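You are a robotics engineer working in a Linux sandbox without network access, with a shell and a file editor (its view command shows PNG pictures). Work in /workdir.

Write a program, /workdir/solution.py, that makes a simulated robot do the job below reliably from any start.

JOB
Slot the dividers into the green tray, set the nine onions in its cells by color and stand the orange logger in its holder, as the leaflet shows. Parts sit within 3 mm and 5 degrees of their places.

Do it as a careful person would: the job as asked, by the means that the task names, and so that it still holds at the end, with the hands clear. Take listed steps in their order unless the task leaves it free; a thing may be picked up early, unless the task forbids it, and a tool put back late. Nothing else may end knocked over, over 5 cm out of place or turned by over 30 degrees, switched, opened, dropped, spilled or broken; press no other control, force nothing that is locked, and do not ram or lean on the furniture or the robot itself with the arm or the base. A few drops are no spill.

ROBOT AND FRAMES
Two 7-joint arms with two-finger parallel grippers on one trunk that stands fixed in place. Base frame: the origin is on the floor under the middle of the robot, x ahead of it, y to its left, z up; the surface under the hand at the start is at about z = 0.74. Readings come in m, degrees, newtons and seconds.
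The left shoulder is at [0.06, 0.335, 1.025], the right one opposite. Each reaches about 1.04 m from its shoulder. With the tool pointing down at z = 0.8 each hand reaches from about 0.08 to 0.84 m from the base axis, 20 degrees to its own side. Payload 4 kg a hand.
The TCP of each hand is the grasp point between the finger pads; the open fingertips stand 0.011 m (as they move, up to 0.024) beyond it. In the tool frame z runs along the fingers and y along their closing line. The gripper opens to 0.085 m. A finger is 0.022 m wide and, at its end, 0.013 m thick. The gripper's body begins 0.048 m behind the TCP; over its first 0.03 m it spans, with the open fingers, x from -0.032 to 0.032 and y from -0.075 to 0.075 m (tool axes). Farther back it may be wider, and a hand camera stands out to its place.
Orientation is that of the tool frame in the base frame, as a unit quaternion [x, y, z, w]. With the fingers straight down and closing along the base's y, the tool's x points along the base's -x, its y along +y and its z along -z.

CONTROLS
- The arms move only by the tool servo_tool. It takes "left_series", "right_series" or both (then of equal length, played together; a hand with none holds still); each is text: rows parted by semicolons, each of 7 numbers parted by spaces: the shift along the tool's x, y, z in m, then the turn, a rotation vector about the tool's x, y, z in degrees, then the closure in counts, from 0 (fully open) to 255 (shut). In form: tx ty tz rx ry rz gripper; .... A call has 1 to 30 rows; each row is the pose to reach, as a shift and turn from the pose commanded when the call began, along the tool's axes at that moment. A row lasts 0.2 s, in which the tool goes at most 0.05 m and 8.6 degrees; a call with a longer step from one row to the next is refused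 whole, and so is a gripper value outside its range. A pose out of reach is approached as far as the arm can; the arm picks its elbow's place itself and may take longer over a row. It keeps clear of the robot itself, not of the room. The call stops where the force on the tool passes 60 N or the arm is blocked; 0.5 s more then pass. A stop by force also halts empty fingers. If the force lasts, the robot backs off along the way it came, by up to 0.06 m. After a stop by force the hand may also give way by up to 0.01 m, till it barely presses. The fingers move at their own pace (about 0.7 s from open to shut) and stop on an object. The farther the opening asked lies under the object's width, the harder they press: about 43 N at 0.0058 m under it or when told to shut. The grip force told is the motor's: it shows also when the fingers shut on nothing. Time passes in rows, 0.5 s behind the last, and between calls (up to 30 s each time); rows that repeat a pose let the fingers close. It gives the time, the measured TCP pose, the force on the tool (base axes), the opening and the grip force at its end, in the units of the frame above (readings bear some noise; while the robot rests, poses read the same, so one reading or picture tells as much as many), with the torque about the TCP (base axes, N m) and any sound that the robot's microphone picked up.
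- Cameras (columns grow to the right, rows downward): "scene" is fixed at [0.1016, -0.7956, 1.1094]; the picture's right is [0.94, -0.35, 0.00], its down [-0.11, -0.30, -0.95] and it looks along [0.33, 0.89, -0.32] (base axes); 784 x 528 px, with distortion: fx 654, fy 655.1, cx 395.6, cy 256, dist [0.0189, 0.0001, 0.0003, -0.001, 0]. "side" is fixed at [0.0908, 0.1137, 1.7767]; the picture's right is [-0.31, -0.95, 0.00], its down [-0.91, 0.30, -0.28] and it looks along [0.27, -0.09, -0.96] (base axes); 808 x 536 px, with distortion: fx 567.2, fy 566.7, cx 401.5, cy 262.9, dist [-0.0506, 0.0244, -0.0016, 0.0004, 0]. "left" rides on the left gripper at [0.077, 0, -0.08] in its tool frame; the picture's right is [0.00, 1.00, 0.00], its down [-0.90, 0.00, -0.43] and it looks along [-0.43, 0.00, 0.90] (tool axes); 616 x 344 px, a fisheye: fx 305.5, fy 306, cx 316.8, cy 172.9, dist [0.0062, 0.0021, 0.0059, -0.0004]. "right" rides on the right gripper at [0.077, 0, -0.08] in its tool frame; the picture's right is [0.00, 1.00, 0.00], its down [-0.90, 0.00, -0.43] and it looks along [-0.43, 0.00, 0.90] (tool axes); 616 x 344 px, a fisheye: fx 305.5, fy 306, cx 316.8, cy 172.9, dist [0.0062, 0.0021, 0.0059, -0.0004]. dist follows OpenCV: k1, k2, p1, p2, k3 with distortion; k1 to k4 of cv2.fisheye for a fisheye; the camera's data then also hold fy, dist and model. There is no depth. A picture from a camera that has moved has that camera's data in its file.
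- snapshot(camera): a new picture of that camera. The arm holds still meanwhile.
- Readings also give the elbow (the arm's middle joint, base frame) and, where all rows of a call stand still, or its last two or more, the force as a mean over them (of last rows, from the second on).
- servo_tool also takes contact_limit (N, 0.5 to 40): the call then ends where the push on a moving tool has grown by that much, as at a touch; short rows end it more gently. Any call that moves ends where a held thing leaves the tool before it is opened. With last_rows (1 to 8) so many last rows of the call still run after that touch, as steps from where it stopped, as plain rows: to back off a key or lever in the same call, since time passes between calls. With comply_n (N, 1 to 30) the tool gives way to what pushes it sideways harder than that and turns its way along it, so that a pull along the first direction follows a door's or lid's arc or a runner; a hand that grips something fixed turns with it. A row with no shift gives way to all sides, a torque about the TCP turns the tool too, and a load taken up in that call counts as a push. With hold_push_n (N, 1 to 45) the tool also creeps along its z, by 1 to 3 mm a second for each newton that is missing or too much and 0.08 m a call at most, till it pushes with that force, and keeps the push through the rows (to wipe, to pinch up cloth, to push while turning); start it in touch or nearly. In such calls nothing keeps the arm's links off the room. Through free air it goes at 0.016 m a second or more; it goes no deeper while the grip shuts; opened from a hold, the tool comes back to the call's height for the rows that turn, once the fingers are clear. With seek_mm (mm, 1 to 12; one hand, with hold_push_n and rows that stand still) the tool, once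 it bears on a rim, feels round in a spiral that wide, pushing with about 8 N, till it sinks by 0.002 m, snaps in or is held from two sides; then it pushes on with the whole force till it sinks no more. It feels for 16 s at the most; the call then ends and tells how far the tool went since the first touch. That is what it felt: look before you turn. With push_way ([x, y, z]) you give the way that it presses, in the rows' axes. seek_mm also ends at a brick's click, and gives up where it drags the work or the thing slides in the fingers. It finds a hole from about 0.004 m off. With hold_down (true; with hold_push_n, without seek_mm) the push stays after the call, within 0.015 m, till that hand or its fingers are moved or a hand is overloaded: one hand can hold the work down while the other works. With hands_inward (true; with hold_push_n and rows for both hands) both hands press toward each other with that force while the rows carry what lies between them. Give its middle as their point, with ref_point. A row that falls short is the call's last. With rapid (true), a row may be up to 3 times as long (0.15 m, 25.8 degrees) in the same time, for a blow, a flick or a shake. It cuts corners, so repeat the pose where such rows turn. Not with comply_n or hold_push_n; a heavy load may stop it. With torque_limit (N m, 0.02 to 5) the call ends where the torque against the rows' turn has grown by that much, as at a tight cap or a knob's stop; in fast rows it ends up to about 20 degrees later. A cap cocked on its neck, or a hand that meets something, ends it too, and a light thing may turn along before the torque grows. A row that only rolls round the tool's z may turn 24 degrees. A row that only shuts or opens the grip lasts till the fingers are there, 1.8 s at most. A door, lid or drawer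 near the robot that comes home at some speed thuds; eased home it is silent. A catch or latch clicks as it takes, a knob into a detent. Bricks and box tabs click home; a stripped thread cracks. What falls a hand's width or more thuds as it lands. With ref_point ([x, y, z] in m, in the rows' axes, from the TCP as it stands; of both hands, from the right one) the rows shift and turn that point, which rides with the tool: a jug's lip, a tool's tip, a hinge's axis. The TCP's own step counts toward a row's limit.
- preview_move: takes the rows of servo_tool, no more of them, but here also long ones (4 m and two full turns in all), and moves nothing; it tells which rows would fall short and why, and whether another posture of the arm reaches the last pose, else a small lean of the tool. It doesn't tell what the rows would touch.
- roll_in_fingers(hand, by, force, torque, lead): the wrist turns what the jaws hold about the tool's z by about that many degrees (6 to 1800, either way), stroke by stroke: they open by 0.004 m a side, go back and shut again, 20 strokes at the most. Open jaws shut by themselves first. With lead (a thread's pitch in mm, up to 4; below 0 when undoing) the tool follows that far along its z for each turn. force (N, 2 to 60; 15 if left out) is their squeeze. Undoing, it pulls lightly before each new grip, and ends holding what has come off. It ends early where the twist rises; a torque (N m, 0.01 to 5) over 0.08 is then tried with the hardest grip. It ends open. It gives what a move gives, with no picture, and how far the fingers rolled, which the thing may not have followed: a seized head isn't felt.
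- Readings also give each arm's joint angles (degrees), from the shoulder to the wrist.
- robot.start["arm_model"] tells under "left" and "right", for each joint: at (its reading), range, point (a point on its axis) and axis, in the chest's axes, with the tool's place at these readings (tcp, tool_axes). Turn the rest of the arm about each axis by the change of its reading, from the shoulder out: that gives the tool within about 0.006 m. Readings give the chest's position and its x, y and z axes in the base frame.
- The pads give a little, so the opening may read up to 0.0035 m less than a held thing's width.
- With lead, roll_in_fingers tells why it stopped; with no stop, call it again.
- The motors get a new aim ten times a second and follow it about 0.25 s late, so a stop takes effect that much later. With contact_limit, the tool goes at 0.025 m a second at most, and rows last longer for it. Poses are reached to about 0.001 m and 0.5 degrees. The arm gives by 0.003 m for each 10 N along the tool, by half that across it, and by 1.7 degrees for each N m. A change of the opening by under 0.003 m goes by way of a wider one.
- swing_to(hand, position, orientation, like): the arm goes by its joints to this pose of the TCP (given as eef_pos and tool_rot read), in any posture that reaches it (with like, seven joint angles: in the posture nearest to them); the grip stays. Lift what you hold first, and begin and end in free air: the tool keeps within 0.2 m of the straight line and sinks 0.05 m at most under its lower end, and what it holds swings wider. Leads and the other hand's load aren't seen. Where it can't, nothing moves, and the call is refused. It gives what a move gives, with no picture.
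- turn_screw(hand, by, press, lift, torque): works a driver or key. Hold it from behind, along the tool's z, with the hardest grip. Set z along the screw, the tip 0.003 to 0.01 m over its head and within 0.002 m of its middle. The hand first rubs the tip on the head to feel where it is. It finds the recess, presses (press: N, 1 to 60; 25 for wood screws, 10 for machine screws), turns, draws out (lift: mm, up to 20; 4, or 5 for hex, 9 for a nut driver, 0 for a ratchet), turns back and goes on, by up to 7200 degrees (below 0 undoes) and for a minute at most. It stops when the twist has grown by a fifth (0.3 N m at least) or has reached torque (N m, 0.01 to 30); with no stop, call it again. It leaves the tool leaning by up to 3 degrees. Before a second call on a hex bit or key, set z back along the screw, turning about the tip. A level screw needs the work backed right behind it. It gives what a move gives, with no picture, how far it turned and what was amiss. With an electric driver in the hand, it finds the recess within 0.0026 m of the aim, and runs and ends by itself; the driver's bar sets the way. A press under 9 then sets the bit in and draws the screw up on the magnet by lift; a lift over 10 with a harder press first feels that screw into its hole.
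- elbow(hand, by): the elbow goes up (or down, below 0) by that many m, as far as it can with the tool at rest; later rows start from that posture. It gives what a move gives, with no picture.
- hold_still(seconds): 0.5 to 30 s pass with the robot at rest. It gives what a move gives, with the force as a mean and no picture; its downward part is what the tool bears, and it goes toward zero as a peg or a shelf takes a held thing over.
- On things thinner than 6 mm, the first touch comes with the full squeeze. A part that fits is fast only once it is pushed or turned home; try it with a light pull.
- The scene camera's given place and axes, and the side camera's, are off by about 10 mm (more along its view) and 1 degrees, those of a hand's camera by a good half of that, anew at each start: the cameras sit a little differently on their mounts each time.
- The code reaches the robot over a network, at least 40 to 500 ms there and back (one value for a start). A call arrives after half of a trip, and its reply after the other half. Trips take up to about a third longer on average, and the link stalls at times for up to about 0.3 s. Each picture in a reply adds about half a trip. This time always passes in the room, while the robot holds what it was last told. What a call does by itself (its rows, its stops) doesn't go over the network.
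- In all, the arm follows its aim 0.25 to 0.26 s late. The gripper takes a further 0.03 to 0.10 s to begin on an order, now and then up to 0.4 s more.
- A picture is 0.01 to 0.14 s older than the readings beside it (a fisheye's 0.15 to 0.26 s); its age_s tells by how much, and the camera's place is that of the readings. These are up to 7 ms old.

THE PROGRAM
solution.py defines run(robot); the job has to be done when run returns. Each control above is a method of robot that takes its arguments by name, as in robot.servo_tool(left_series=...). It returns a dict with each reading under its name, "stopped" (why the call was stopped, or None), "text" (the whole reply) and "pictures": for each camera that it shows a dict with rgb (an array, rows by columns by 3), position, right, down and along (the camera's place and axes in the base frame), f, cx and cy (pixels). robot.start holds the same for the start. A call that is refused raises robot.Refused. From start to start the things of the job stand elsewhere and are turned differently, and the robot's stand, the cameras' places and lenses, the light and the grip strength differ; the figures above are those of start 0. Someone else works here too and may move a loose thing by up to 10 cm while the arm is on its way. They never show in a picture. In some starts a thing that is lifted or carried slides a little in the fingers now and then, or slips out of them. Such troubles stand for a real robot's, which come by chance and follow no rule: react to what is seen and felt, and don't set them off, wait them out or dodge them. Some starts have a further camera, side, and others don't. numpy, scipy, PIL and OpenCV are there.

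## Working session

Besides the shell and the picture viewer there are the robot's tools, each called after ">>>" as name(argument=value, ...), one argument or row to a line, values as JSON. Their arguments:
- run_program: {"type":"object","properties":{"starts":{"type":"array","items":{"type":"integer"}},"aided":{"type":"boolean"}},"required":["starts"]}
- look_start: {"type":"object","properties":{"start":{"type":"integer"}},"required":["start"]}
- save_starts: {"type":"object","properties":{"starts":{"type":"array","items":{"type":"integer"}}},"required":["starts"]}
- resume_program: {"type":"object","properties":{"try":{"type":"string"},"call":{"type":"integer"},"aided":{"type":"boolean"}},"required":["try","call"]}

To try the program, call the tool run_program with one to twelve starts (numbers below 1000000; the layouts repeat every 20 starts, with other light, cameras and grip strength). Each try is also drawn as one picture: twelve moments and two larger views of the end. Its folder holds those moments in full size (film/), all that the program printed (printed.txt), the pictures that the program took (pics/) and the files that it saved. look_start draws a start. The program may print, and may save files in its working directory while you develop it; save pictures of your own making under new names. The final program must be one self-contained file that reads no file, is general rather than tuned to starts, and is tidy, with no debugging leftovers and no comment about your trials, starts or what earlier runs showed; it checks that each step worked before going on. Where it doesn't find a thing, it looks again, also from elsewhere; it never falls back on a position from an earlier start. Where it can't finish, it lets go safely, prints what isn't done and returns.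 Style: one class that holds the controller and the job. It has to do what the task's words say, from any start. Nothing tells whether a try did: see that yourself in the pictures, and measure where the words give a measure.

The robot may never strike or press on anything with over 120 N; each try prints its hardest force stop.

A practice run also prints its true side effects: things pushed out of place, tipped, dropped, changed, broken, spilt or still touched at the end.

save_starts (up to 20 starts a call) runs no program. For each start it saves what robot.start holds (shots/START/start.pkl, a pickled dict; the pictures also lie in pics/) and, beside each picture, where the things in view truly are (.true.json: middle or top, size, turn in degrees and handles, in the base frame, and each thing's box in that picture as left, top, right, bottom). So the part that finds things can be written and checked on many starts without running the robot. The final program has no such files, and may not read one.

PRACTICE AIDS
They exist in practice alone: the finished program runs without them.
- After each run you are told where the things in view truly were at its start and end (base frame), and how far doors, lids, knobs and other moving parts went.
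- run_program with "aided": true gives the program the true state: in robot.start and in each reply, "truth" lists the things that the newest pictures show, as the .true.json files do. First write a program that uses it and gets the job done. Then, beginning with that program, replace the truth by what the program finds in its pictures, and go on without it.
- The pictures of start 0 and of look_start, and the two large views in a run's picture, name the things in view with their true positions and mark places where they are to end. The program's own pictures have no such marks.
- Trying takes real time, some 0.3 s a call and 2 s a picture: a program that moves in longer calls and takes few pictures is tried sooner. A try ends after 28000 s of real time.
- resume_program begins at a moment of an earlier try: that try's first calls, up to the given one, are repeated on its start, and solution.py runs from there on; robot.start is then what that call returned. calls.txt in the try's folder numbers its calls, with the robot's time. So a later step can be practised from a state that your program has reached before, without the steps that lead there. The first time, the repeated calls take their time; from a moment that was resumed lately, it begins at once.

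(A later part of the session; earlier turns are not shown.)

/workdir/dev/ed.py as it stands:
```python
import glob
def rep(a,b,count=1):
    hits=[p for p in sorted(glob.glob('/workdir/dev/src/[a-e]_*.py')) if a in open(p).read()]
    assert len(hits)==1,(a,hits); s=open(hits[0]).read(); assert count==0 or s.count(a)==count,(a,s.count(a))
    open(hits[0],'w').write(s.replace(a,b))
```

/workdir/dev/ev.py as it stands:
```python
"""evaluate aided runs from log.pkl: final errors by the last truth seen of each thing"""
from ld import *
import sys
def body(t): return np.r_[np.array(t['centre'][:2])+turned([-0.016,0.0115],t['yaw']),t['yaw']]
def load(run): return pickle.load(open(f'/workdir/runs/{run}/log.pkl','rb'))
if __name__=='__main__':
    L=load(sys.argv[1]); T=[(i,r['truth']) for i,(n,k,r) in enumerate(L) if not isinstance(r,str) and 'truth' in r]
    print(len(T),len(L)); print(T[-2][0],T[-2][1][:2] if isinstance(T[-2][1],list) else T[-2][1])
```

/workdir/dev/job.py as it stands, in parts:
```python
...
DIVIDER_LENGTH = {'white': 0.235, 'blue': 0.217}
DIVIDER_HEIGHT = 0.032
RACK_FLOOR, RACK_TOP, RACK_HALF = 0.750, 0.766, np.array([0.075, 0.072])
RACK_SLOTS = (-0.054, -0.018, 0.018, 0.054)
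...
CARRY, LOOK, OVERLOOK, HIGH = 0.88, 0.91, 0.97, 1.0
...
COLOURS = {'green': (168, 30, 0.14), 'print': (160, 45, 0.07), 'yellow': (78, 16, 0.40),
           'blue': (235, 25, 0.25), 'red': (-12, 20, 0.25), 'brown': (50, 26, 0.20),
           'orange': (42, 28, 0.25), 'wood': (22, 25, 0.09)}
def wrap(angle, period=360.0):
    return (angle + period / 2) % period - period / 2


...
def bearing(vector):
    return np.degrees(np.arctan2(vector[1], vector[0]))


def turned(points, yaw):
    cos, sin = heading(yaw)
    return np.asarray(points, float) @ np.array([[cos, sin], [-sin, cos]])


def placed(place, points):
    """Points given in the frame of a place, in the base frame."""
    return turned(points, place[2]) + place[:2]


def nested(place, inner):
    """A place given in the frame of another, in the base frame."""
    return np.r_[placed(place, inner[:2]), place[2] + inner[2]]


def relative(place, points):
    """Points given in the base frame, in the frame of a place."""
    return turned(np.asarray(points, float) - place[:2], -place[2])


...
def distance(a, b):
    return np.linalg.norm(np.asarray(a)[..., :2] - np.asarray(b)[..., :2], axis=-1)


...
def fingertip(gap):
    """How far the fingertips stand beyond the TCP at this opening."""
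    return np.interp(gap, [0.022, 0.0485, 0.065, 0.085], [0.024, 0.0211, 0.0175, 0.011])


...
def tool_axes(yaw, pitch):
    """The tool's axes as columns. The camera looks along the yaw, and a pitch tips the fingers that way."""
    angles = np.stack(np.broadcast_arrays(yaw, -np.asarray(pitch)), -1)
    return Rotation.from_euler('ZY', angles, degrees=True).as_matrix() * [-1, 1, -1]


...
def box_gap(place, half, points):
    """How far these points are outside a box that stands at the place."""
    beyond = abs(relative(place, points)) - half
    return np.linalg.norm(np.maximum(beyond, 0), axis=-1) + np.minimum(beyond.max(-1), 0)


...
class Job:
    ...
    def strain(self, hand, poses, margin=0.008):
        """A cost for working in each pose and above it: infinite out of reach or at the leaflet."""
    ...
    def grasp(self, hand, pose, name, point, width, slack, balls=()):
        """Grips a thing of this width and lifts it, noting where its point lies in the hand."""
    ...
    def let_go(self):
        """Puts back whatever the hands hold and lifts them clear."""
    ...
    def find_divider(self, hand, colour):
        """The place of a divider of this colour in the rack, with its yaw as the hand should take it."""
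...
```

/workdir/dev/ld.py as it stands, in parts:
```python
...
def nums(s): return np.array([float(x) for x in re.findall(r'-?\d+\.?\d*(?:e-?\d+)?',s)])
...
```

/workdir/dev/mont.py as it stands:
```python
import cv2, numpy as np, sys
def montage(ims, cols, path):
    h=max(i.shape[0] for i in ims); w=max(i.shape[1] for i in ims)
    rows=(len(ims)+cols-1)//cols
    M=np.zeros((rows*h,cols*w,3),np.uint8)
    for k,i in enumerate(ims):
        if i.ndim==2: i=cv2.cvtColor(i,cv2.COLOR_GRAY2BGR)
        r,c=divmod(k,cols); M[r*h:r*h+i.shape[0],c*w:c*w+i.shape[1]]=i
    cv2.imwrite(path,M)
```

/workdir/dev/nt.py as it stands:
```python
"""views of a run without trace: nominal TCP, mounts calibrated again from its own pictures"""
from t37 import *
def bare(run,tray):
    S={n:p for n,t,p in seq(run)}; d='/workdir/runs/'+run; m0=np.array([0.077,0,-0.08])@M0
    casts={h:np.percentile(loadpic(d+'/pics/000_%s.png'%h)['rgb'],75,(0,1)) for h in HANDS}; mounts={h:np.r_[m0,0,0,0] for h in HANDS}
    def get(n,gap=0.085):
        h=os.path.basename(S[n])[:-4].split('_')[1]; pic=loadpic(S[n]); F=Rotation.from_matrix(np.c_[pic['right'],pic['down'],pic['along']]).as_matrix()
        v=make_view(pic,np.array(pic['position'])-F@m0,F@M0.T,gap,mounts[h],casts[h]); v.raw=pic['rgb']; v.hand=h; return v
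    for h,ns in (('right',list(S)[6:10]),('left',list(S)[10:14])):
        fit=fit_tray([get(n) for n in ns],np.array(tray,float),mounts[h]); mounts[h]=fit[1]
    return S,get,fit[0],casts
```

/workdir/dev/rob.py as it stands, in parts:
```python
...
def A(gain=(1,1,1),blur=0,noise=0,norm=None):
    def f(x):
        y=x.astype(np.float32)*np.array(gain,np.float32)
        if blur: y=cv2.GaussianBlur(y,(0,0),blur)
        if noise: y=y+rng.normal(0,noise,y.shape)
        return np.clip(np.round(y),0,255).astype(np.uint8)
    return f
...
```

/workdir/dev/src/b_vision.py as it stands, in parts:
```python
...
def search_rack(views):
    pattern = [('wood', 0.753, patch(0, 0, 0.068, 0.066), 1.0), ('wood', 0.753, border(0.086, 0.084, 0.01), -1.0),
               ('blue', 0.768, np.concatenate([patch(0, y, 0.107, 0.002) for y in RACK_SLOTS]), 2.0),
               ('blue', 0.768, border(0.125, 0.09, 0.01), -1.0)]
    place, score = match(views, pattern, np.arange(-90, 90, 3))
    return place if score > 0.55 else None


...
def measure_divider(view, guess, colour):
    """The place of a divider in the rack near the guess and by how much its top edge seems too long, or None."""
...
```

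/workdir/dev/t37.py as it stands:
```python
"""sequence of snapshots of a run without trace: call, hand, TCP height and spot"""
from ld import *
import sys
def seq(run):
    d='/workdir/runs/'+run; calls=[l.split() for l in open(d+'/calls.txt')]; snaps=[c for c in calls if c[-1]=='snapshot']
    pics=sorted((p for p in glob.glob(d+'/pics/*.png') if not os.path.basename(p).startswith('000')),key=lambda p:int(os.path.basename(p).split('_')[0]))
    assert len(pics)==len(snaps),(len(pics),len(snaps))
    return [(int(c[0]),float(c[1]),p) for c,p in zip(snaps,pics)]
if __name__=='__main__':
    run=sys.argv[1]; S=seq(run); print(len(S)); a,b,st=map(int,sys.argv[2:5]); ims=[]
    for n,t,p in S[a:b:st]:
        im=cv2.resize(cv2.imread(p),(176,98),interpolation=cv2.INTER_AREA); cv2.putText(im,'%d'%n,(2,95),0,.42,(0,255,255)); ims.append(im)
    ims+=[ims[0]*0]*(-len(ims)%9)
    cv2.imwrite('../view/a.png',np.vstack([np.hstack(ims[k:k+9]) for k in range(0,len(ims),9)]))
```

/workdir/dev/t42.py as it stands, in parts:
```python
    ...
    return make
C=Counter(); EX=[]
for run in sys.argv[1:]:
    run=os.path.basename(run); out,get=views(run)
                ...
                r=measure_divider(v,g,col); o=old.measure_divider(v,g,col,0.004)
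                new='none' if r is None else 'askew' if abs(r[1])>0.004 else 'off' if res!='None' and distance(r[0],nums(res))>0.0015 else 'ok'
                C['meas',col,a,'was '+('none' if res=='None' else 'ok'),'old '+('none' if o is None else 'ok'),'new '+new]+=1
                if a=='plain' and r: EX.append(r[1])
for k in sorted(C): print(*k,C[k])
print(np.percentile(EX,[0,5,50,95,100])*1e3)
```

```bash
cd /workdir; for r in 007_start3 009_start14 016_start14 016_start17 020_start142 020_start147; do echo == $r; grep -B7 -m1 "! grasp RuntimeError('the .* divider slipped" runs/$r/trace.txt | cut -c1-150 | sed 's/^ *//' ; done; echo; grep -h "slipped" runs/*/printed.txt | cut -c1-200; cat dev/ld.py; grep -n "def views" -A22 dev/*.py | head -50
```

```text
== 007_start3
#96 l t198 [0.4041, 0.4514, 0.9093] F [-0.17, 0.05, -0.19] M [0.01, 0.04, 0.0] gap 0.0202 J [-23  18  -4 113   2  49  48] 
#97 l t199 [0.3888, 0.4617, 0.8779] F [0.2, 0.4, -0.2] M [0.0, 0.01, 0.01] gap 0.0202 J [-25  20  -4 118   2  42  49] 
#98 l t201 [0.3887, 0.4614, 0.8222] F [0.3, -0.7, -0.4] M [-0.02, -0.02, 0.01] gap 0.0202 J [-24  27  -3 122   3  32  48] 
#99 l t204 [0.3887, 0.462, 0.7834] F [-0.4, 0.1, -0.2] M [0.02, 0.01, 0.02] gap 0.0202 J [-24  33  -2 123   3  24  48] 
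#100 l t205 [0.3888, 0.462, 0.7835] F [-0.27, 0.04, 0.13] M [0.02, -0.01, -0.01] gap 0.0038 J [-24  33  -2 123   3  24  47] 
#101 l t207 [0.3894, 0.4616, 0.8142] F [-0.1, -0.3, -0.2] M [0.0, -0.02, 0.0] gap 0.0038 J [-24  28  -3 122   3  30  47] 
#102 l t210 [0.3897, 0.4618, 0.8799] F [-0.4, 0.4, 0.0] M [0.03, 0.01, -0.03] gap 0.0002 J [-25  20  -4 117   2  43  48] STOP stopped in row 7 (le
! grasp RuntimeError('the blue divider slipped out of the fingers')
== 009_start14
#103 l t213 [0.477, 0.4235, 0.9105] F [-0.04, -0.12, -0.09] M [-0.01, 0.04, -0.03] gap 0.0196 J [-32  28 -27 101  15  55  20] 
#104 l t215 [0.4435, 0.4359, 0.8776] F [-0.4, 0.5, -0.1] M [0.05, 0.05, 0.04] gap 0.0196 J [-35  27 -26 109  16  47  21] 
#105 l t217 [0.4443, 0.4359, 0.824] F [-0.6, -1.0, -0.3] M [0.02, 0.01, 0.02] gap 0.0196 J [-33  33 -24 113  21  38  16] 
#106 l t220 [0.4447, 0.4371, 0.7838] F [0.3, -1.3, 0.3] M [0.0, -0.04, -0.04] gap 0.0196 J [-30  38 -21 114  24  32  14] 
#107 l t222 [0.4448, 0.4371, 0.784] F [-0.19, -0.47, 0.18] M [-0.04, 0.01, -0.01] gap 0.0038 J [-30  38 -21 114  24  32  14] 
#108 snap left
#109 l t225 [0.4451, 0.4355, 0.8134] F [0.7, 0.2, 0.4] M [-0.02, 0.01, -0.02] gap 0.0003 J [-32  34 -23 113  22  37  16] STOP row 7 (left hand): t
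! grasp RuntimeError('the blue divider slipped out of the fingers')
== 016_start14
> grasp(left, [  0.4458   0.4361   0.784  159.       0.    ], blue divider, [0.4458 0.4361 0.75  ], 0.004, 0.016, [[-0.1085, 0, 0.02, 0.02], [0.1085
#104 l t276 [0.4803, 0.4232, 0.9105] F [-0.15, 0.14, -0.19] M [0.03, 0.02, -0.02] gap 0.0196 J [-33  28 -29 101  16  55  18] 
#105 l t278 [0.4457, 0.4358, 0.8792] F [0.4, 0.2, -0.6] M [-0.03, 0.0, -0.03] gap 0.0196 J [-36  28 -28 109  18  48  19] 
#106 l t280 [0.4453, 0.4356, 0.8239] F [-0.1, -0.6, 0.2] M [-0.01, -0.03, 0.01] gap 0.0196 J [-33  33 -24 112  22  39  16] 
#107 l t282 [0.4465, 0.4356, 0.7831] F [-0.2, 0.3, -0.4] M [0.01, 0.01, 0.01] gap 0.0196 J [-30  38 -21 114  24  32  13] 
#108 l t284 [0.4463, 0.4357, 0.7834] F [-0.1, -0.14, -0.11] M [0.0, 0.0, 0.01] gap 0.0041 J [-30  38 -21 114  24  32  13] 
#109 l t286 [0.4464, 0.4365, 0.8143] F [-0.4, 0.5, -0.4] M [0.01, 0.01, -0.02] gap 0.0 J [-33  35 -25 113  23  37  14] 
! grasp RuntimeError('the blue divider slipped out of the fingers')
== 016_start17
#42 l t128 [0.5231, 0.3094, 0.9103] F [0.03, 0.23, -0.18] M [-0.01, -0.02, -0.02] gap 0.0197 J [ 2 29 -1 95  1 56 -9] 
#43 l t129 [0.4835, 0.3039, 0.8812] F [-0.2, 0.6, -0.6] M [0.0, -0.03, 0.03] gap 0.0199 J [  2  27  -2 105   1  48 -11] 
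#44 l t131 [0.4835, 0.3043, 0.824] F [0.3, 0.2, 0.3] M [-0.01, -0.02, 0.0] gap 0.0199 J [  2  33  -1 108   2  39 -11] 
#45 l t134 [0.4837, 0.3041, 0.7834] F [-0.6, -0.1, -0.8] M [0.03, -0.01, 0.04] gap 0.0199 J [  3  38  -1 110   2  32 -11] 
#46 l t136 [0.4838, 0.3041, 0.7836] F [0.05, -0.05, -0.03] M [0.03, -0.01, -0.02] gap 0.0036 J [  3  38  -1 110   2  32 -11] 
#47 l t138 [0.4834, 0.3037, 0.8142] F [0.4, -0.7, -0.3] M [0.0, 0.01, 0.0] gap 0.0036 J [  1  34  -3 109   3  37 -13] 
#48 l t140 [0.4836, 0.3039, 0.8803] F [0.0, 0.9, 0.6] M [0.01, 0.01, -0.01] gap 0.0 J [  1  27  -4 105   3  48 -12] STOP row 7 (left hand): the he
! grasp RuntimeError('the white divider slipped out of the fingers')
== 020_start142
> grasp(left, [  0.4425   0.3288   0.784  215.7708   0.    ], white divider, [0.4425 0.3288 0.75  ], 0.004, 0.016, [[-0.1175, 0, 0.02, 0.02], [0.117
#44 l t122 [0.4754, 0.3537, 0.9109] F [-0.16, 0.02, 0.06] M [0.01, 0.02, -0.01] gap 0.0198 J [ -5  23  -2 104   1  52 -33] 
#45 l t124 [0.4414, 0.33, 0.8806] F [-0.3, -0.1, -1.4] M [0.0, 0.0, -0.03] gap 0.0198 J [ -2  22  -2 113   1  44 -37] 
#46 l t126 [0.4426, 0.3286, 0.8237] F [0.5, -0.6, -0.2] M [0.01, 0.0, -0.02] gap 0.0198 J [ -1  29  -2 116   2  34 -37] 
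#47 l t129 [0.4421, 0.3296, 0.7834] F [0.6, -0.7, -0.4] M [0.02, 0.0, -0.01] gap 0.0198 J [ -1  34  -1 118   2  27 -37] 
#48 l t131 [0.4423, 0.3295, 0.7837] F [0.12, -0.01, -0.04] M [-0.04, 0.0, -0.02] gap 0.0041 J [ -1  34  -1 118   2  27 -37] 
#49 l t133 [0.4428, 0.3291, 0.814] F [0.2, -0.1, -0.5] M [-0.01, -0.02, 0.05] gap 0.0 J [ -1  30  -2 117   1  32 -37] STOP row 7 (left hand): the 
! grasp RuntimeError('the white divider slipped out of the fingers')
== 020_start147
> grasp(left, [  0.4983   0.3304   0.784  185.0833   0.    ], white divider, [0.4983 0.3304 0.75  ], 0.004, 0.016, [[-0.1175, 0, 0.02, 0.02], [0.117
#44 l t126 [0.5478, 0.3376, 0.9099] F [-0.04, 0.26, -0.07] M [0.02, 0.01, 0.02] gap 0.0202 J [-3 32 -3 90  2 59 -7] 
#45 l t128 [0.4966, 0.331, 0.8804] F [-0.4, -1.2, 0.6] M [-0.02, 0.01, 0.01] gap 0.0202 J [ -3  28  -4 102   2  49  -7] 
#46 l t130 [0.4984, 0.3304, 0.8245] F [-0.4, 0.1, 0.6] M [0.01, 0.03, 0.0] gap 0.0202 J [ -2  34  -3 105   3  41  -8] 
#47 l t133 [0.4991, 0.3308, 0.785] F [0.1, -0.7, 0.3] M [0.04, 0.0, -0.05] gap 0.0202 J [ -2  39  -3 107   3  35  -8] 
#48 l t134 [0.4991, 0.3308, 0.7851] F [0.1, -0.02, 0.05] M [-0.01, -0.02, -0.03] gap 0.004 J [ -2  39  -3 107   3  35  -8] 
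#49 l t137 [0.4986, 0.3309, 0.8142] F [0.7, 0.0, -0.2] M [-0.01, 0.0, 0.02] gap 0.0 J [ -2  35  -3 106   3  39  -7] STOP row 7 (left hand): the he
! grasp RuntimeError('the white divider slipped out of the fingers')

CRASH RuntimeError('the blue divider slipped out of the fingers') ['    ~~~~~~~~~~~~~~~^^^^^^', '  File "solution.py", line 590, in check_hold']
calls 103 secs 255 fails ["'the blue divider slipped out of the fingers')"]
calls 392 secs 1025 fails ["'the blue divider slipped out of the fingers')"]
CRASH RuntimeError('the logger slipped out of the fingers') ['    ~~~~~~~~~~~~~~~^^^^^^', '  File "solution.py", line 703, in check_hold']
calls 1290 secs 3221 fails ["'the brown onion is off its place')", "'the brown onion was not found')", "'the fingers met something above the brown onion", "'the logger slipped out of the fingers')", "
calls 679 secs 1851 fails ["'the blue divider slipped out of the fingers')", "'the left arm could not finish a move')", "'the left arm could not get to its place')", "'the logger slipped out of the fi
calls 576 secs 1629 fails ["'the fingers missed the logger')", "'the logger is out of reach')", "'the white divider slipped out of the fingers')"]
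calls 419 secs 808 fails ["'the white divider slipped out of the fingers')"]
calls 455 secs 906 fails ["'the brown onion is off its place')", "'the white divider slipped out of the fingers')"]
"""load views from a run folder"""
from job import *
import re,json,glob,os,pickle
from mont import montage
np.set_printoptions(precision=4,suppress=True,linewidth=200)
def nums(s): return np.array([float(x) for x in re.findall(r'-?\d+\.?\d*(?:e-?\d+)?',s)])
def loadpic(p):
    d=json.load(open(p[:-4]+'.json')); d['rgb']=cv2.imread(p)[...,::-1].copy(); return d
M0=np.array([[0,-.9,-.43],[1,0,0],[0,-.43,.9]]); M0=Rotation.from_matrix(M0).as_matrix()
def views(run):
    """dict call number -> lazy view maker"""
    d='/workdir/runs/'+run; lines=open(d+'/trace.txt').read().splitlines()
    pics=sorted(p for p in glob.glob(d+'/pics/*.png') if not os.path.basename(p).startswith('000')); pics.sort(key=lambda p:int(os.path.basename(p).split('_')[0]))
    last={}; out={}; mounts={}; k=0; cal=None
    for i,l in enumerate(lines):
        s=l.strip()
        m=re.match(r'#(\d+) ([lr])( \w+)? t\d+ \[(.*?)\].* gap (\S+)',s)
        if m: last[m[2]]=(nums(m[4]),float(m[5]))
        m=re.match(r'> calibrate\((\w+)',s)
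        if m: cal=m[1]
        if cal and s.startswith('= fit_tray([view, view, view') and 'None' not in s:
            mounts[cal]=nums(s)[-6:]; cal=None
        m=re.match(r'#(\d+) snap (\w+)',s)
        if m:
            assert pics[k].endswith(m[2]+'.png'),(pics[k],s)
            nxt=[x.strip() for x in lines[i+1:i+4] if x.strip().startswith('=')]
            out[int(m[1])]=(m[2],pics[k],last[m[2][0]],nxt[0] if nxt and lines[i+1].strip().startswith('=') else ''); k+=1
    starts={h:loadpic(d+'/pics/000_%s.png'%h)['rgb'] for h in HANDS}
    def get(n,aug=lambda x:x):
        h,p,(tcp,gap),_=out[n]; pic=loadpic(p); pic['rgb']=aug(pic['rgb']); F=Rotation.from_matrix(np.c_[pic['right'],pic['down'],pic['along']]).as_matrix()
        mount=mounts.get(h,np.r_[(np.array(pic['position'])-tcp)@F,0,0,0])
        v=make_view(pic,tcp,F@M0.T,gap,mount,np.percentile(aug(starts[h]),75,(0,1))); v.raw=pic['rgb']; v.hand=h; v.path=p; v.mount=mount; return v
    return out,get
def truth(n):
    T=[]
    for c in ['scene','left','right','side']:
        try: ts=json.load(open(f'/workdir/shots/{n%20}/pics/000_{c}.true.json'))['things']
        except: continue
        for t in ts:
            if not any(u['name']==t['name'] and u['centre']==t['centre'] for u in T): T.append(t)
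    return T
def bgr(v): return v.raw[...,::-1].copy()
def mark(im,v,pts,col=(0,0,255),r=1,s=1):
    for p in project(v,np.reshape(pts,(-1,3))): cv2.circle(im,tuple(int(round(x)) for x in (p+.5)*s-.5),r,col,-1)
dev/ld.py:10:def views(run):
dev/ld.py-11-    """dict call number -> lazy view maker"""
dev/ld.py-12-    d='/workdir/runs/'+run; lines=open(d+'/trace.txt').read().splitlines()
dev/ld.py-13-    pics=sorted(p for p in glob.glob(d+'/pics/*.png') if not os.path.basename(p).startswith('000')); pics.sort(key=lambda p:int(os.path.basename(p).split('_')[0]))
dev/ld.py-14-    last={}; out={}; mounts={}; k=0; cal=None
dev/ld.py-15-    for i,l in enumerate(lines):
dev/ld.py-16-        s=l.strip()
dev/ld.py-17-        m=re.match(r'#(\d+) ([lr])( \w+)? t\d+ \[(.*?)\].* gap (\S+)',s)
dev/ld.py-18-        if m: last[m[2]]=(nums(m[4]),float(m[5]))
dev/ld.py-19-        m=re.match(r'> calibrate\((\w+)',s)
dev/ld.py-20-        if m: cal=m[1]
dev/ld.py-21-        if cal and s.startswith('= fit_tray([view, view, view') and 'None' not in s:
dev/ld.py-22-            mounts[cal]=nums(s)[-6:]; cal=None
dev/ld.py-23-        m=re.match(r'#(\d+) snap (\w+)',s)
dev/ld.py-24-        if m:
dev/ld.py-25-            assert pics[k].endswith(m[2]+'.png'),(pics[k],s)
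dev/ld.py-26-            nxt=[x.strip() for x in lines[i+1:i+4] if x.strip().startswith('=')]
dev/ld.py-27-            out[int(m[1])]=(m[2],pics[k],last[m[2][0]],nxt[0] if nxt and lines[i+1].strip().startswith('=') else ''); k+=1
dev/ld.py-28-    starts={h:loadpic(d+'/pics/000_%s.png'%h)['rgb'] for h in HANDS}
dev/ld.py-29-    def get(n,aug=lambda x:x):
dev/ld.py-30-        h,p,(tcp,gap),_=out[n]; pic=loadpic(p); pic['rgb']=aug(pic['rgb']); F=Rotation.from_matrix(np.c_[pic['right'],pic['down'],pic['along']]).as_matrix()
dev/ld.py-31-        mount=mounts.get(h,np.r_[(np.array(pic['position'])-tcp)@F,0,0,0])
dev/ld.py-32-        v=make_view(pic,tcp,F@M0.T,gap,mount,np.percentile(aug(starts[h]),75,(0,1))); v.raw=pic['rgb']; v.hand=h; v.path=p; v.mount=mount; return v
```

```bash
cd /workdir/dev; cat > e4.py <<'EOF'
from ed import rep
rep("""    count = round(2 * half / step)
    start = np.convolve(present - 0.5, np.ones(count), 'valid').argmax()
    rise = gaussian_filter1d(profile, 4, order=1)
    ends = []
    for index, sign in ((start, 1), (start + count, -1)):
        near = np.arange(max(index - 75, 0), min(index + 76, len(along)))
        ends.append(near[(sign * rise[near]).argmax()])
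""","""    count, total = round(2 * half / step), np.cumsum(present - 0.5)
    start = (total[count:] - total[:-count]).argmax()
    rise = gaussian_filter1d(profile, 4, order=1)
    ends = []
    for end, sign in ((start, 1), (start + count, -1)):
        for score, window in ((-total, 100), (rise, 20)):
            near = np.arange(max(end - window, 0), min(end + window + 1, len(along)))
            end = near[(sign * score[near]).argmax()]
        ends.append(end)
""")
EOF
python3 e4.py; cat src/[a-e]_*.py > job.py; time OMP_NUM_THREADS=1 python3 t42.py ../runs/021_*
```

```text
meas blue 265 was ok old none new none 1
meas blue 265 was ok old ok new ok 23
meas blue 285 was ok old none new none 6
meas blue 285 was ok old ok new ok 18
meas blue plain was ok old ok new ok 24
meas white 265 was ok old none new askew 2
meas white 265 was ok old ok new askew 18
meas white 265 was ok old ok new ok 4
meas white 285 was ok old none new askew 9
meas white 285 was ok old ok new askew 13
meas white 285 was ok old ok new ok 2
meas white plain was ok old ok new askew 7
meas white plain was ok old ok new ok 17
miss blue 265 was home old home new home 16
miss blue 265 was home old inf new home 6
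miss blue 265 was home old inf new inf 2
miss blue 265 was inf old inf new inf 24
miss blue 285 was home old home new home 10
miss blue 285 was home old inf new home 11
miss blue 285 was home old inf new inf 3
miss blue 285 was inf old inf new inf 24
miss blue plain was home old home new home 24
miss blue plain was inf old inf new inf 24
miss white 265 was home old home new home 24
miss white 265 was inf old inf new inf 24
miss white 285 was home old home new home 24
miss white 285 was inf old inf new inf 24
miss white plain was home old home new home 24
miss white plain was inf old inf new inf 24
[-23.8  -22.59  -0.2    0.6    1.2 ]
real	2m1.548s
user	1m55.388s
sys	0m6.005s
```

```bash
cd /workdir/dev; cat > e5.py <<'EOF'
from ed import rep
rep("""    count, total = round(2 * half / step), np.cumsum(present - 0.5)
    start = (total[count:] - total[:-count]).argmax()
    rise = gaussian_filter1d(profile, 4, order=1)
    ends = []
    for end, sign in ((start, 1), (start + count, -1)):
        for score, window in ((-total, 100), (rise, 20)):
            near = np.arange(max(end - window, 0), min(end + window + 1, len(along)))
            end = near[(sign * score[near]).argmax()]
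        ends.append(end)
""","""    count = round(2 * half / step)
    start = np.convolve(present - 0.5, np.ones(count), 'valid').argmax()
    rise = gaussian_filter1d(profile, 4, order=1)
    ends = []
    for index, sign in ((start, 1), (start + count, -1)):
        near = np.arange(max(index - 20, 0), min(index + 21, len(along)))
        ends.append(near[(sign * rise[near]).argmax()])
""")
EOF
python3 e5.py; cat src/[a-e]_*.py > job.py; cat t40.py t41.py | head -70; grep -n "533" end22.txt | cut -c1-60
```

```text
from nt import *
S,get,tray,casts=bare('022_start415',np.r_[np.array([.442,.135])+turned([-.016,.0115],171),171]); print(tray,casts); ims=[]
for a,b in ((122,124),(179,181),(287,289)):
    t=locate_tray([get(a)],tray); v=get(b); slot=nested(t,np.array(SLOTS[2][1])); print(b,divider_miss(v,slot,'blue'))
    for end in (-0.075,0.075):
        px=project(v,raised(placed(slot,patch(end,0,0.015,0)),RIM)); print('  raw',sample(v.raw,px).mean(0).round(),'bal',sample(v.rgb,px).mean(0).round(2),'hue',np.median(sample(v.hue,px)).round(),'sat',np.median(sample(v.saturation,px)).round(2))
    im=bgr(v); m=im.copy(); m[coloured(v,'blue')>0]=(0,0,255); ims.append(np.vstack([im[:230,100:520],m[:230,100:520]]))
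cv2.imwrite('../view/a.png',np.hstack(ims))
from ld import *
R={}
for d in glob.glob('../shots/*')+glob.glob('../runs/0[12]*'):
    n=int(re.findall(r'\d+',d)[-1])
    for h in HANDS:
        im=cv2.imread(d+'/pics/000_%s.png'%h)
        if im is None: continue
        im=im[...,::-1]; c=np.percentile(im,75,(0,1)); g=im.mean(-1).astype(np.float32); hf=g-cv2.GaussianBlur(g,(0,0),1.5); gr=np.hypot(cv2.Sobel(g,-1,1,0),cv2.Sobel(g,-1,0,1)); gb=cv2.GaussianBlur(g,(0,0),2); grb=np.hypot(cv2.Sobel(gb,-1,1,0),cv2.Sobel(gb,-1,0,1))
        R[n,h[0]]=dict(clip=(im.max(-1)>=253).mean(),lum=c.mean(),warm=c[0]/c[2],green=c[1]*2/(c[0]+c[2]),noise=np.median(abs(hf))/c.mean()*200,sharp=np.percentile(gr,99.5)/np.percentile(grb,99.5))
print(len(R))
for k in ('clip','lum','warm','green','noise','sharp'):
    s=sorted(R,key=lambda x:R[x][k]); f=lambda x:'%d%s:%.2f'%(*x,R[x][k])
    print(k,'low',*map(f,s[:5]),'| med %.2f'%R[s[len(s)//2]][k],'| high',*map(f,s[-(14 if k=='clip' else 5):]))
11:533 459 92 -93 508 105 473 147 434 109 469 67 542 -35 401
```

```bash
cd /workdir/dev; cat > t43.py <<'EOF'
from nt import *
S,get,tray,casts=bare('022_start533',np.r_[np.array([.459,.092])+turned([-.016,.0115],-93),-93]); ks=list(S); print(ks[14:62]); ims=[]
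prev=None
for n in ks[14:62]:
    v=get(n); rack=search_rack([v])
    if rack is None: continue
    yaw=bearing(v.axes[:2,0])+90
    rack=rack+[0,0,180*(abs(wrap(rack[2]-yaw))>90)]
    if abs(wrap(rack[2]-yaw))>8: continue
    slots=[nested(rack,[0,y,0]) for y in RACK_SLOTS]; s=min(slots,key=lambda s:abs(relative(s,v.tcp[:2])[1]))
    if abs(relative(s,v.tcp[:2])[1])>0.008: continue
    for c in ('white','blue'):
        r=measure_divider(v,s,c)
        if r: print(n,c,v.tcp[2].round(3),'rack',rack,'place',r[0],'rel',relative(rack,r[0][:2]),round(r[0][2]-rack[2],2),'excess %.1f'%(r[1]*1e3)); im=bgr(v); cv2.putText(im,str(n),(5,330),0,.7,(0,255,255)); ims.append(im[:,150:470])
ims+=[ims[0]*0]*(-len(ims)%5)
cv2.imwrite('../view/a.png',np.vstack([np.hstack(ims[k:k+5]) for k in range(0,len(ims),5)]))
EOF
OMP_NUM_THREADS=1 python3 t43.py
```

```text
[37, 39, 41, 43, 52, 62, 64, 67, 69, 71, 73, 82, 92, 94, 97, 99, 101, 103, 115, 117, 119, 121, 123, 132, 142, 144, 147, 149, 151, 153, 155, 157, 159, 161, 170, 177, 184, 191, 197, 215, 217, 219, 221, 223, 225, 227, 229, 238]
43 white 0.91 rack [0.524 0.374 3.   ] place [0.5293 0.3571 3.4584] rel [ 0.0044 -0.0172] 0.46 excess 0.0
73 white 0.91 rack [0.528 0.374 3.   ] place [0.531  0.3213 3.4584] rel [ 0.0003 -0.0528] 0.46 excess -0.4
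103 blue 0.911 rack [0.528 0.374 3.   ] place [0.5255 0.4291 3.4584] rel [0.0004 0.0552] 0.46 excess 0.0
121 blue 0.91 rack [0.528 0.374 3.   ] place [ 0.5209  0.4248 -1.1182] rel [-0.0044  0.0511] -4.12 excess -5.4
123 blue 0.91 rack [0.528 0.374 3.   ] place [0.5271 0.3928 3.2292] rel [0.0001 0.0188] 0.23 excess -0.6
153 blue 0.91 rack [0.528 0.37  0.   ] place [ 0.5206  0.4253 -0.9167] rel [-0.0074  0.0553] -0.92 excess -5.6
157 blue 0.909 rack [0.528 0.37  0.   ] place [ 0.5205  0.4249 -0.9167] rel [-0.0075  0.0549] -0.92 excess -5.2
161 blue 0.91 rack [0.528 0.37  0.   ] place [ 0.5206  0.4253 -0.9167] rel [-0.0074  0.0553] -0.92 excess -5.6
221 blue 0.91 rack [0.528 0.37  0.   ] place [ 0.5188  0.4253 -0.6875] rel [-0.0092  0.0553] -0.69 excess -5.8
225 blue 0.91 rack [0.528 0.37  0.   ] place [ 0.5192  0.4249 -0.9167] rel [-0.0088  0.0549] -0.92 excess -5.4
229 blue 0.91 rack [0.528 0.374 0.   ] place [ 0.519   0.4253 -0.6875] rel [-0.009   0.0513] -0.69 excess -5.4
```

```bash
cd /workdir/dev; cat > e6.py <<'EOF'
from ed import rep
rep('''    """The place of a divider in the rack near the guess and by how much its top edge seems too long, or None."""''',
    '''    """The divider in the rack near the guess, or None. It lies askew if its top edge seems too long or short."""''')
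rep("""    return nested(line, [middle, 0, 0]), np.ptp(along[ends]) - 2 * half
""","""    return SimpleNamespace(place=nested(line, [middle, 0, 0]), askew=abs(np.ptp(along[ends]) - 2 * half) > 0.004)
""")
rep("""RACK_SLOTS = (-0.054, -0.018, 0.018, 0.054)
""","""RACK_PITCH = 0.036
RACK_SLOTS = RACK_PITCH * (np.arange(4) - 1.5)
""")
rep("self.tray = self.rack = self.leaflet = None","self.tray = self.rack = self.rack_slot = self.leaflet = None")
rep('''        """The place of a divider of this colour in the rack, with its yaw as the hand should take it."""
        top = RACK_FLOOR + DIVIDER_HEIGHT - 0.002
        for height, slack in ((LOOK, 0.004), (LOOK + 0.03, 0.004), (OVERLOOK, 0.015)):
''','''        """A divider of this colour in the rack, best one that isn't askew, with its yaw as the hand should take it."""
        top, askew = RACK_FLOOR + DIVIDER_HEIGHT - 0.002, None
        for height in (LOOK, LOOK + 0.03, OVERLOOK):
''')
rep('''                if shares[index] > 0.5:
''','''                if shares[index] > 0.3:
''')
rep('''                    place = measure_divider(view, slots[index], colour, slack)
                    if place is not None:
                        return place
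        raise RuntimeError('no %s divider was found in the rack' % colour)

    def take_divider(self, hand, colour):
        place, half = self.find_divider(hand, colour), DIVIDER_LENGTH[colour] / 2
        tips = np.r_[place[:2], RACK_FLOOR + 0.010]
        poses = np.array([np.r_[tips - fingertip(0) * tool_axes(place[2], pitch)[:, 2], place[2], pitch]
                          for pitch in (0, 8, 15)])
        cost = self.strain(hand, poses)
        if np.isinf(cost.min()):
            raise RuntimeError('the %s divider is out of reach' % colour)
        self.grasp(hand, poses[cost.argmin()], colour + ' divider', np.r_[place[:2], RACK_FLOOR], 0.004, 0.016,
                   [(x, 0, 0.02, 0.02) for x in (-half, half)])
''','''                    divider = measure_divider(view, slots[index], colour)
                    if divider and not divider.askew:
                        self.rack_slot = divider.place
                        return divider
                    askew = askew or divider
            if askew:
                return askew
        raise RuntimeError('no %s divider was found in the rack' % colour)

    def straightened(self, place):
        """The place in the rack's nearest slot, as a straight divider has shown the slots or else the rack does."""
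        slot = self.rack_slot
        if slot is None or abs(wrap(slot[2] - self.rack[2], 180)) > 6 or box_gap(self.rack, RACK_HALF, slot[:2]) > 0:
            slot = nested(self.rack, [0, RACK_SLOTS[0], 0])
        along, across = relative(slot, place[:2])
        return np.r_[placed(slot, [along, across - wrap(across, RACK_PITCH)]), place[2] + wrap(slot[2] - place[2], 180)]

    def take_divider(self, hand, colour):
        """Picks a divider from the rack. One that lies askew is first put back straight."""
        def grips(place):
            tips = np.r_[place[:2], RACK_FLOOR + 0.010]
            return np.array([np.r_[tips - fingertip(0) * tool_axes(place[2], pitch)[:, 2], place[2], pitch]
                             for pitch in (0, 8, 15)])

        balls = [(end * DIVIDER_LENGTH[colour], 0, 0.02, 0.02) for end in (-0.5, 0.5)]
        for _ in range(2):
            self.let_go()
            divider = self.find_divider(hand, colour)
            cost = self.strain(hand, grips(divider.place))
            if np.isinf(cost.min()):
                raise RuntimeError('the %s divider is out of reach' % colour)
            self.grasp(hand, grips(divider.place)[cost.argmin()], colour + ' divider',
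                       np.r_[divider.place[:2], RACK_FLOOR], 0.004, 0.016, balls)
            self.held[hand].origin = grips(self.straightened(divider.place))[cost.argmin()]
            if not divider.askew:
                return
''')
rep("for lift in (0.06, 0.03, -0.008))","for lift in (0.06, 0.03, -0.012))")
rep('''            except (RuntimeError, ValueError, self.robot.Refused) as error:
                fault = error
''','''            except (RuntimeError, ValueError, self.robot.Refused) as error:
                fault = error
                print('A step failed: %s.' % fault)
''')
EOF
python3 e6.py; sed -i '1i\\' src/c_geom.py; cat src/[a-e]_*.py > job.py; grep -n -B4 "^def tool_axes" job.py; grep -n -B3 "^class Job" job.py; grep -n -B3 "# Gripping" job.py; awk 'length>120' job.py
python3 - <<'EOF'
s=open('t42.py').read()
s=s.replace("'askew' if abs(r[1])>0.004 else 'off' if res!='None' and distance(r[0],nums(res))>0.0015","'askew' if r.askew else 'off' if res!='None' and distance(r.place,nums(res))>0.0015").replace("                if a=='plain' and r: EX.append(r[1])\n","").replace("print(np.percentile(EX,[0,5,50,95,100])*1e3)\n","")
s=s.replace("C=Counter(); EX=[]","C=Counter()\nif os.environ.get('BLUE'): COLOURS['blue']=eval(os.environ['BLUE'])")
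open('t42.py','w').write(s)
EOF
export OMP_NUM_THREADS=1; (BLUE="(225,35,0.2)" python3 t42.py ../runs/021_* > o2.txt &  python3 t42.py ../runs/021_* > o1.txt; wait); cat o1.txt; echo; diff o1.txt o2.txt
```

```text
579-                found.append(thing_at('logger', place[:2], TABLE, lying=place[2]))
580-    return found
581-
582-
583:def tool_axes(yaw, pitch):
635-    return int(round(np.clip(255 * (1 - gap / 0.085), 0, 255)))
636-
637-
638:class Job:
902-    def forget(self, spot):
903-        self.things = [thing for thing in self.things if distance(thing.spot, spot) > 0.025]
904-
905:    # Gripping
meas blue 265 was ok old none new none 1
meas blue 265 was ok old ok new ok 23
meas blue 285 was ok old none new none 6
meas blue 285 was ok old ok new ok 18
meas blue plain was ok old ok new ok 24
meas white 265 was ok old none new askew 1
meas white 265 was ok old none new none 1
meas white 265 was ok old ok new off 2
meas white 265 was ok old ok new ok 20
meas white 285 was ok old none new askew 6
meas white 285 was ok old none new none 3
meas white 285 was ok old ok new off 1
meas white 285 was ok old ok new ok 14
meas white plain was ok old ok new ok 24
miss blue 265 was home old home new home 16
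miss blue 265 was home old inf new home 6
miss blue 265 was home old inf new inf 2
miss blue 265 was inf old inf new inf 24
miss blue 285 was home old home new home 10
miss blue 285 was home old inf new home 11
miss blue 285 was home old inf new inf 3
miss blue 285 was inf old inf new inf 24
miss blue plain was home old home new home 24
miss blue plain was inf old inf new inf 24
miss white 265 was home old home new home 24
miss white 265 was inf old inf new inf 24
miss white 285 was home old home new home 24
miss white 285 was inf old inf new inf 24
miss white plain was home old home new home 24
miss white plain was inf old inf new inf 24

1c1
< meas blue 265 was ok old none new none 1
---
> meas blue 265 was ok old none new ok 1
3c3,4
< meas blue 285 was ok old none new none 6
---
> meas blue 285 was ok old none new none 1
> meas blue 285 was ok old none new ok 5
16,17c17
< miss blue 265 was home old inf new home 6
< miss blue 265 was home old inf new inf 2
---
> miss blue 265 was home old inf new home 8
20,21c20
< miss blue 285 was home old inf new home 11
< miss blue 285 was home old inf new inf 3
---
> miss blue 285 was home old inf new home 14
```

```bash
cd /workdir/dev; cat rob.py; cat t42.py | head -12; cat x3.py x4.py | head -60
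```

```text
"""re-run the recorded detector calls on altered pictures; report what changes"""
from ev import *
from collections import Counter
rng=np.random.default_rng(1)
def A(gain=(1,1,1),blur=0,noise=0,norm=None):
    def f(x):
        y=x.astype(np.float32)*np.array(gain,np.float32)
        if blur: y=cv2.GaussianBlur(y,(0,0),blur)
        if noise: y=y+rng.normal(0,noise,y.shape)
        return np.clip(np.round(y),0,255).astype(np.uint8)
    return f
AUG={'none':A(),'warm':A((1.14,1,.86)),'cool':A((.9,1,1.14)),'bright':A((1.25,1.2,1.15)),'dark':A((.6,.6,.6),noise=2),'blur':A(blur=1.0),'noise':A(noise=5)}
def lev(tray):
    j=SimpleNamespace(tray=tray); return lambda s: Job.level(j,s)
def test(run,augs,limit=150,stride=1,kinds='tomdl'):
    out,get=views(run); L=load(run); lines=open(f'/workdir/runs/{run}/trace.txt').read().splitlines(); C=Counter(); bad=[]; tray=leaf=None; calls={}; n=None
    for l in lines:
        s=l.strip(); m=re.match(r'#(\d+) snap',s)
        if m: n=int(m[1])
        if s.startswith('= fit_leaflet'): leaf=nums(s)[-3:]
        if s.startswith('= fit_tray') and '-> None' not in s: tray=nums(s.split('->')[1])[:3]
        if s.startswith('> fill_slot') and not calls: calls[-1]=None
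        if calls and s.startswith('= '): calls.setdefault(n,[]).append((s,tray,leaf))
    rack=nums(re.findall(r'= search_rack.*-> (\[.*)','\n'.join(lines))[0]); calls.pop(-1,None); seen=set(); ns=[]
    for n in calls:
        key=(out[n][0],)+tuple(np.round(out[n][2][0],2))+(round(out[n][2][1],2),n//25 if n<420 else 0)
        if key not in seen: ns.append(n); seen.add(key)
    for n in ns[:limit:stride]:
        T=L[n][2].get('truth',[])
        for a in augs:
            v=get(n,AUG[a]); hide_leaflet(v,calls[n][0][2])
            for s,tray,leaf in calls[n]:
                head,res=s.split(' -> '); err=None; k=head[2:head.index('(')]
                if k=='fit_tray' and 't' in kinds and res!='None':
                    r=fit_tray([v],nums(head)); err='none' if r is None else '%.1fmm'%(1e3*distance(r[0],tray)) if distance(r[0],tray)>0.0006 else ''
                elif k=='measure_divider' and 'm' in kinds:
                    g=nums(head); r=measure_divider(v,g[:3],'white' if 'white' in head else 'blue',g[3])
                    err=('' if res=='None' else 'none') if r is None else '' if res=='None' or distance(r,nums(res))<0.0012 else '%.1fmm'%(1e3*distance(r,nums(res)))
                elif k=='divider_miss' and 'd' in kinds:
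                    r=divider_miss(v,nums(head),'white' if 'white' in head else 'blue'); o=float(res); err='' if (r>DIVIDER_TOLERANCE)==(o>DIVIDER_TOLERANCE) and np.isinf(r)==np.isinf(o) else '%s %.4f was %.4f'%(head[-6:],r,o)
                elif k=='search_rack' and 'm' in kinds:
                    r=search_rack([v]); err=('' if res=='None' else 'none') if r is None else '' if res=='None' or distance(r,nums(res))<0.009 else 'off'
                elif k=='find_onions' and 'o' in kinds:
                    r=find_onions(v,lev(tray)); err=''; O=[t for t in T if 'onion' in t['name'] and t['centre'][2]<0.78]
                    for t in O:
                        d=distance(t['centre'],v.eye)/(v.eye[2]-0.76); hit=[x for x in r if distance(x.spot,t['centre'])<0.008]
                        if d<0.4 and sample(v.usable,ball_rim(v,np.array(t['centre']),0.026,16)[0]).min()>0.99:
                            C[a,'onion']+=1
                            if not hit: err+=' miss %s'%t['name'][6:9]
                            elif distance(hit[0].spot,t['centre'])>0.0018: err+=' off%.1f %s'%(1e3*distance(hit[0].spot,t['centre']),t['name'][6:9])
                        if hit and hit[0].name!=t['name'][6:]: err+=' colour %s as %s'%(t['name'][6:9],hit[0].name)
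                    for x in r:
                        if abs(x.spot[1])<WORK_HALF_WIDTH and box_gap(rack,RACK_HALF,x.spot)>0 and not any(distance(x.spot,t['centre'])<0.012 for t in O): err+=' FP %s %s'%(x.name,np.round(x.spot,2))
                elif k.startswith('find_upright_logger') and 'l' in kinds:
                    r=(find_upright_loggers(v,lev(tray)) or [x for x in find_fallen_loggers(v,lev(tray)) if box_gap(rack,RACK_HALF,x.spot)>0] or [None])[0]; t=[t for t in T if 'logger' in t['name']]; err=''
                    if t and t[0]['centre'][2]<0.78:
                        t=t[0]; up=t['centre'][2]>0.76; c=np.array(t['centre']); 
                        near=distance(c,v.eye)/(v.eye[2]-0.76)<0.5 and sample(v.usable,ball_rim(v,c+[0,0,0.015*up],0.02 if up else 0.034,16)[0]).min()>0.99
                        if near: C[a,'up' if up else 'fallen']+=1
                        if r is None: err=('miss up' if up else 'miss fallen') if near else ''
                        elif (r.lying is None)!=up: err='wrong state, up=%s'%up
                        elif up and distance(r.spot,c)>(0.0018 if near else 0.005): err='off %.1f'%(1e3*distance(r.spot,c))
                        elif not up and distance(r.spot-0.016*heading(r.lying),c)>0.007: err='fallen off %.0f near=%s'%(1e3*distance(r.spot-0.016*heading(r.lying),c),near)
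                    elif r is not None and not t: err='FP %s'%np.round(r.spot,2)
                if err is not None: C[a,k]+=1
                if err: bad.append((a,k,n,err.strip()))
    print(run,{k[1]:c for k,c in C.items() if k[0]==augs[0]})
    G={}
    for a,k,n,e in bad: G.setdefault((a,k),[]).append('%d:%s'%(n,e))
    for (a,k),e in G.items(): print('   ',a,k,len(e),'; '.join(e[:5])[:230])
if __name__=='__main__':
    augs=list(AUG) if sys.argv[1]=='all' else sys.argv[1].split(',')
    for run in sys.argv[4:]: test(os.path.basename(run),augs,stride=int(sys.argv[2]),kinds=sys.argv[3])
"""old and new divider measurements on recorded views, plain and overexposed"""
from ev import *
import job_v3 as old
from collections import Counter
def bright(level):
    def make(run,h):
        g=level/np.percentile(loadpic(f'/workdir/runs/{run}/pics/000_{h}.png')['rgb'],75,(0,1)).mean(); return lambda x:np.clip(np.round(x*g),0,255).astype(np.uint8)
    return make
C=Counter()
if os.environ.get('BLUE'): COLOURS['blue']=eval(os.environ['BLUE'])
for run in sys.argv[1:]:
    run=os.path.basename(run); out,get=views(run)
def EXPERIMENT(j):
    j.find_things(); j.take_turn('left'); j.leaflet = fit_leaflet(j.views, j.leaflet)
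    def drop(hand, pose, h, name, spot, tilt=0, turn=0):
        j.glide(hand, pose + [0, 0, h, turn, tilt]); j.held[hand] = None; j.set_gap(hand, j.gap(hand) + 0.012); j.robot.hold_still(seconds=3); j.rise(hand)
        j.set_gap(hand, 0.085); j.look(hand, spot, pose[3], 0.10)
        T = [t for t in _LOG[-1][2]['truth'] if name in t['name']]
        t = min(T, key=lambda t: distance(t['centre'], spot)); _say('DROP', name, h, tilt, np.round((t['centre'] - np.r_[spot, TABLE]) * 1e3), {k: v for k, v in t.items() if k not in ('name', 'centre', 'box', 'size')})
        return t
    j.take_turn('left')
    for colour, h in (('white', 0.03), ('blue', 0.03), ('white', 0.03), ('blue', 0.03), ('blue', 0.05), ('white', 0.05), ('blue', 0.10), ('white', 0.10), ('blue', 0.10), ('white', 0.10)):
        try:
            place = j.find_divider('left', colour); pose = np.r_[place[:2], 0.784, place[2], 0]
            j.grasp('left', pose, 'divider', np.r_[place[:2], RACK_FLOOR], 0.004, 0.02); drop('left', pose, h, colour + ' divider', place[:2])
        except RuntimeError: j.rise('left')
    spot = next(s for v in j.views for s in find_loggers(v))
    for h, tilt in ((0.03, 0), (0.03, 0), (0.05, 0), (0.03, -25), (0.03, -25)):
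        pose = j.logger_stances(spot)['left', 0][1]; seen = find_loggers(j.look('left', spot, pose[3], 0.04))
        if not seen: break
        spot = pose[:2] = seen[0]; j.grasp('left', pose, 'logger', np.r_[spot, TABLE], 0.024, 0.04); t = drop('left', pose, h, 'logger', spot, tilt); spot = np.array(t['centre'][:2])
    for yaw in (-60, 0, 60): j.look('left', spot, pose[3] + yaw, 0.05)

def EXPERIMENT(j):
    rng = np.random.default_rng(int(abs(j.state['left_eef_pos'][0]) * 1e4))
    def P(*a):
        f = j.persist(*a)
        if f: print('FAULT', a[0].__name__, a[1:] if a[0].__name__ != 'find_things' else '', f)
    P(j.find_things, [j.view(h, j.state['pictures'][h]) for h in HANDS])
    _say('### put back')
    j.take_divider('left', 'white'); j.find_tray('left', np.array(SLOTS[0][1]) + j.handier('left', j.tray), 0.1); j.let_go()
    for slot in SLOTS: P(j.fill_slot, *slot)
    _say('### press'); j.press_divider('left', SLOTS[3][1])
    _say('### drops')
    for name, local in (('red onion', SEATS[0][1]), ('white onion', SEATS[1][1]), ('brown onion', SEATS[4][1])):
        seat = j.seat(name, local)
        for _ in range(4):
            things = [t for t in j.things if t.name == name and t.level == TABLE and j.direct_moves(j.stances(t), j.stances(seat))]
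            move = things and j.take(things[0], seat)
            if move: break
        if not move or move.place.thing is not seat: j.let_go(); continue
        h = move.pick.hand; off = turned(rng.uniform(-1, 1, 2) * [0.013, 0.010], j.tray[2])
        pose = j.holding_at(h, seat.grip + np.r_[off, 0.033], move.place.pose[3])
        j.travel(h, at_height(pose, CARRY)); j.glide(h, pose); j.release(h, 0.018); j.rise(h)
    _say('### push tray')
    edge = border(*(TRAY_HALF + 0.02), 0.001)[::6]; old = j.tray.copy()
    def clear(d):
        pts = raised(placed(old, edge) + 0.06 * heading(d), TABLE); j.tray = np.array([5, 5, 0.]); t = j.things; j.things = [x for x in t if x.level == TABLE]
        r = min(j.room(pts).min(), pts[:, 0].min() - 0.22); j.tray = old; j.things = t; return r
    d = max(range(0, 360, 15), key=clear); c = placed(old, SEATS[7][1]); h = hand_for(c)
    pose = np.r_[c, FLOOR + 0.012 + 0.024, j.facing(h, c), 0]
    j.set_gap(h, 0); j.travel(h, at_height(pose, CARRY)); j.feel(h, pose, 5, 0.004)
    j.glide(h, pose + np.r_[0.075 * heading(d), 0, 0, 0], 0.005); j.glide(h, pose + np.r_[0.065 * heading(d), 0, 0, 0], 0.005); j.rise(h); j.set_gap(h, 0.085)
    for seat in SEATS[:9]: P(j.fill_seat, *seat)
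    for k in range(2):
        _say('### topple')
        if k:
            j.inspect_seat(*SEATS[9]); guess = j.occupant(j.seat(*SEATS[9]))
        else: guess = j.find_loose('logger')[0]
        move = None
        for _ in range(3):
            move = move or j.take(guess, j.seat(*SEATS[9]))
```

```bash
cd /workdir/dev; python3 - <<'EOF'
from ed import rep
rep("'blue': (235, 25, 0.25)","'blue': (225, 35, 0.20)")
s=open('rob.py').read()
s=s.replace("r=measure_divider(v,g[:3],'white' if 'white' in head else 'blue',g[3])","r=measure_divider(v,g[:3],'white' if 'white' in head else 'blue'); r=None if r is None or r.askew else r.place")
s=s.replace("'cool':A((.9,1,1.14))","'cool':A((.9,1,1.14)),'over':A((1.5,1.5,1.5))")
open('rob.py','w').write(s)
EOF
cat src/[a-e]_*.py > job.py; export OMP_NUM_THREADS=1; R=$(ls -d ../runs/021_*); (timeout 560 python3 rob.py all 1 md $(echo "$R" | head -6) > o1.txt 2>&1 & timeout 560 python3 rob.py all 1 md $(echo "$R" | tail -6) > o2.txt 2>&1; wait); cat o1.txt o2.txt
```

```text
(no output)
```

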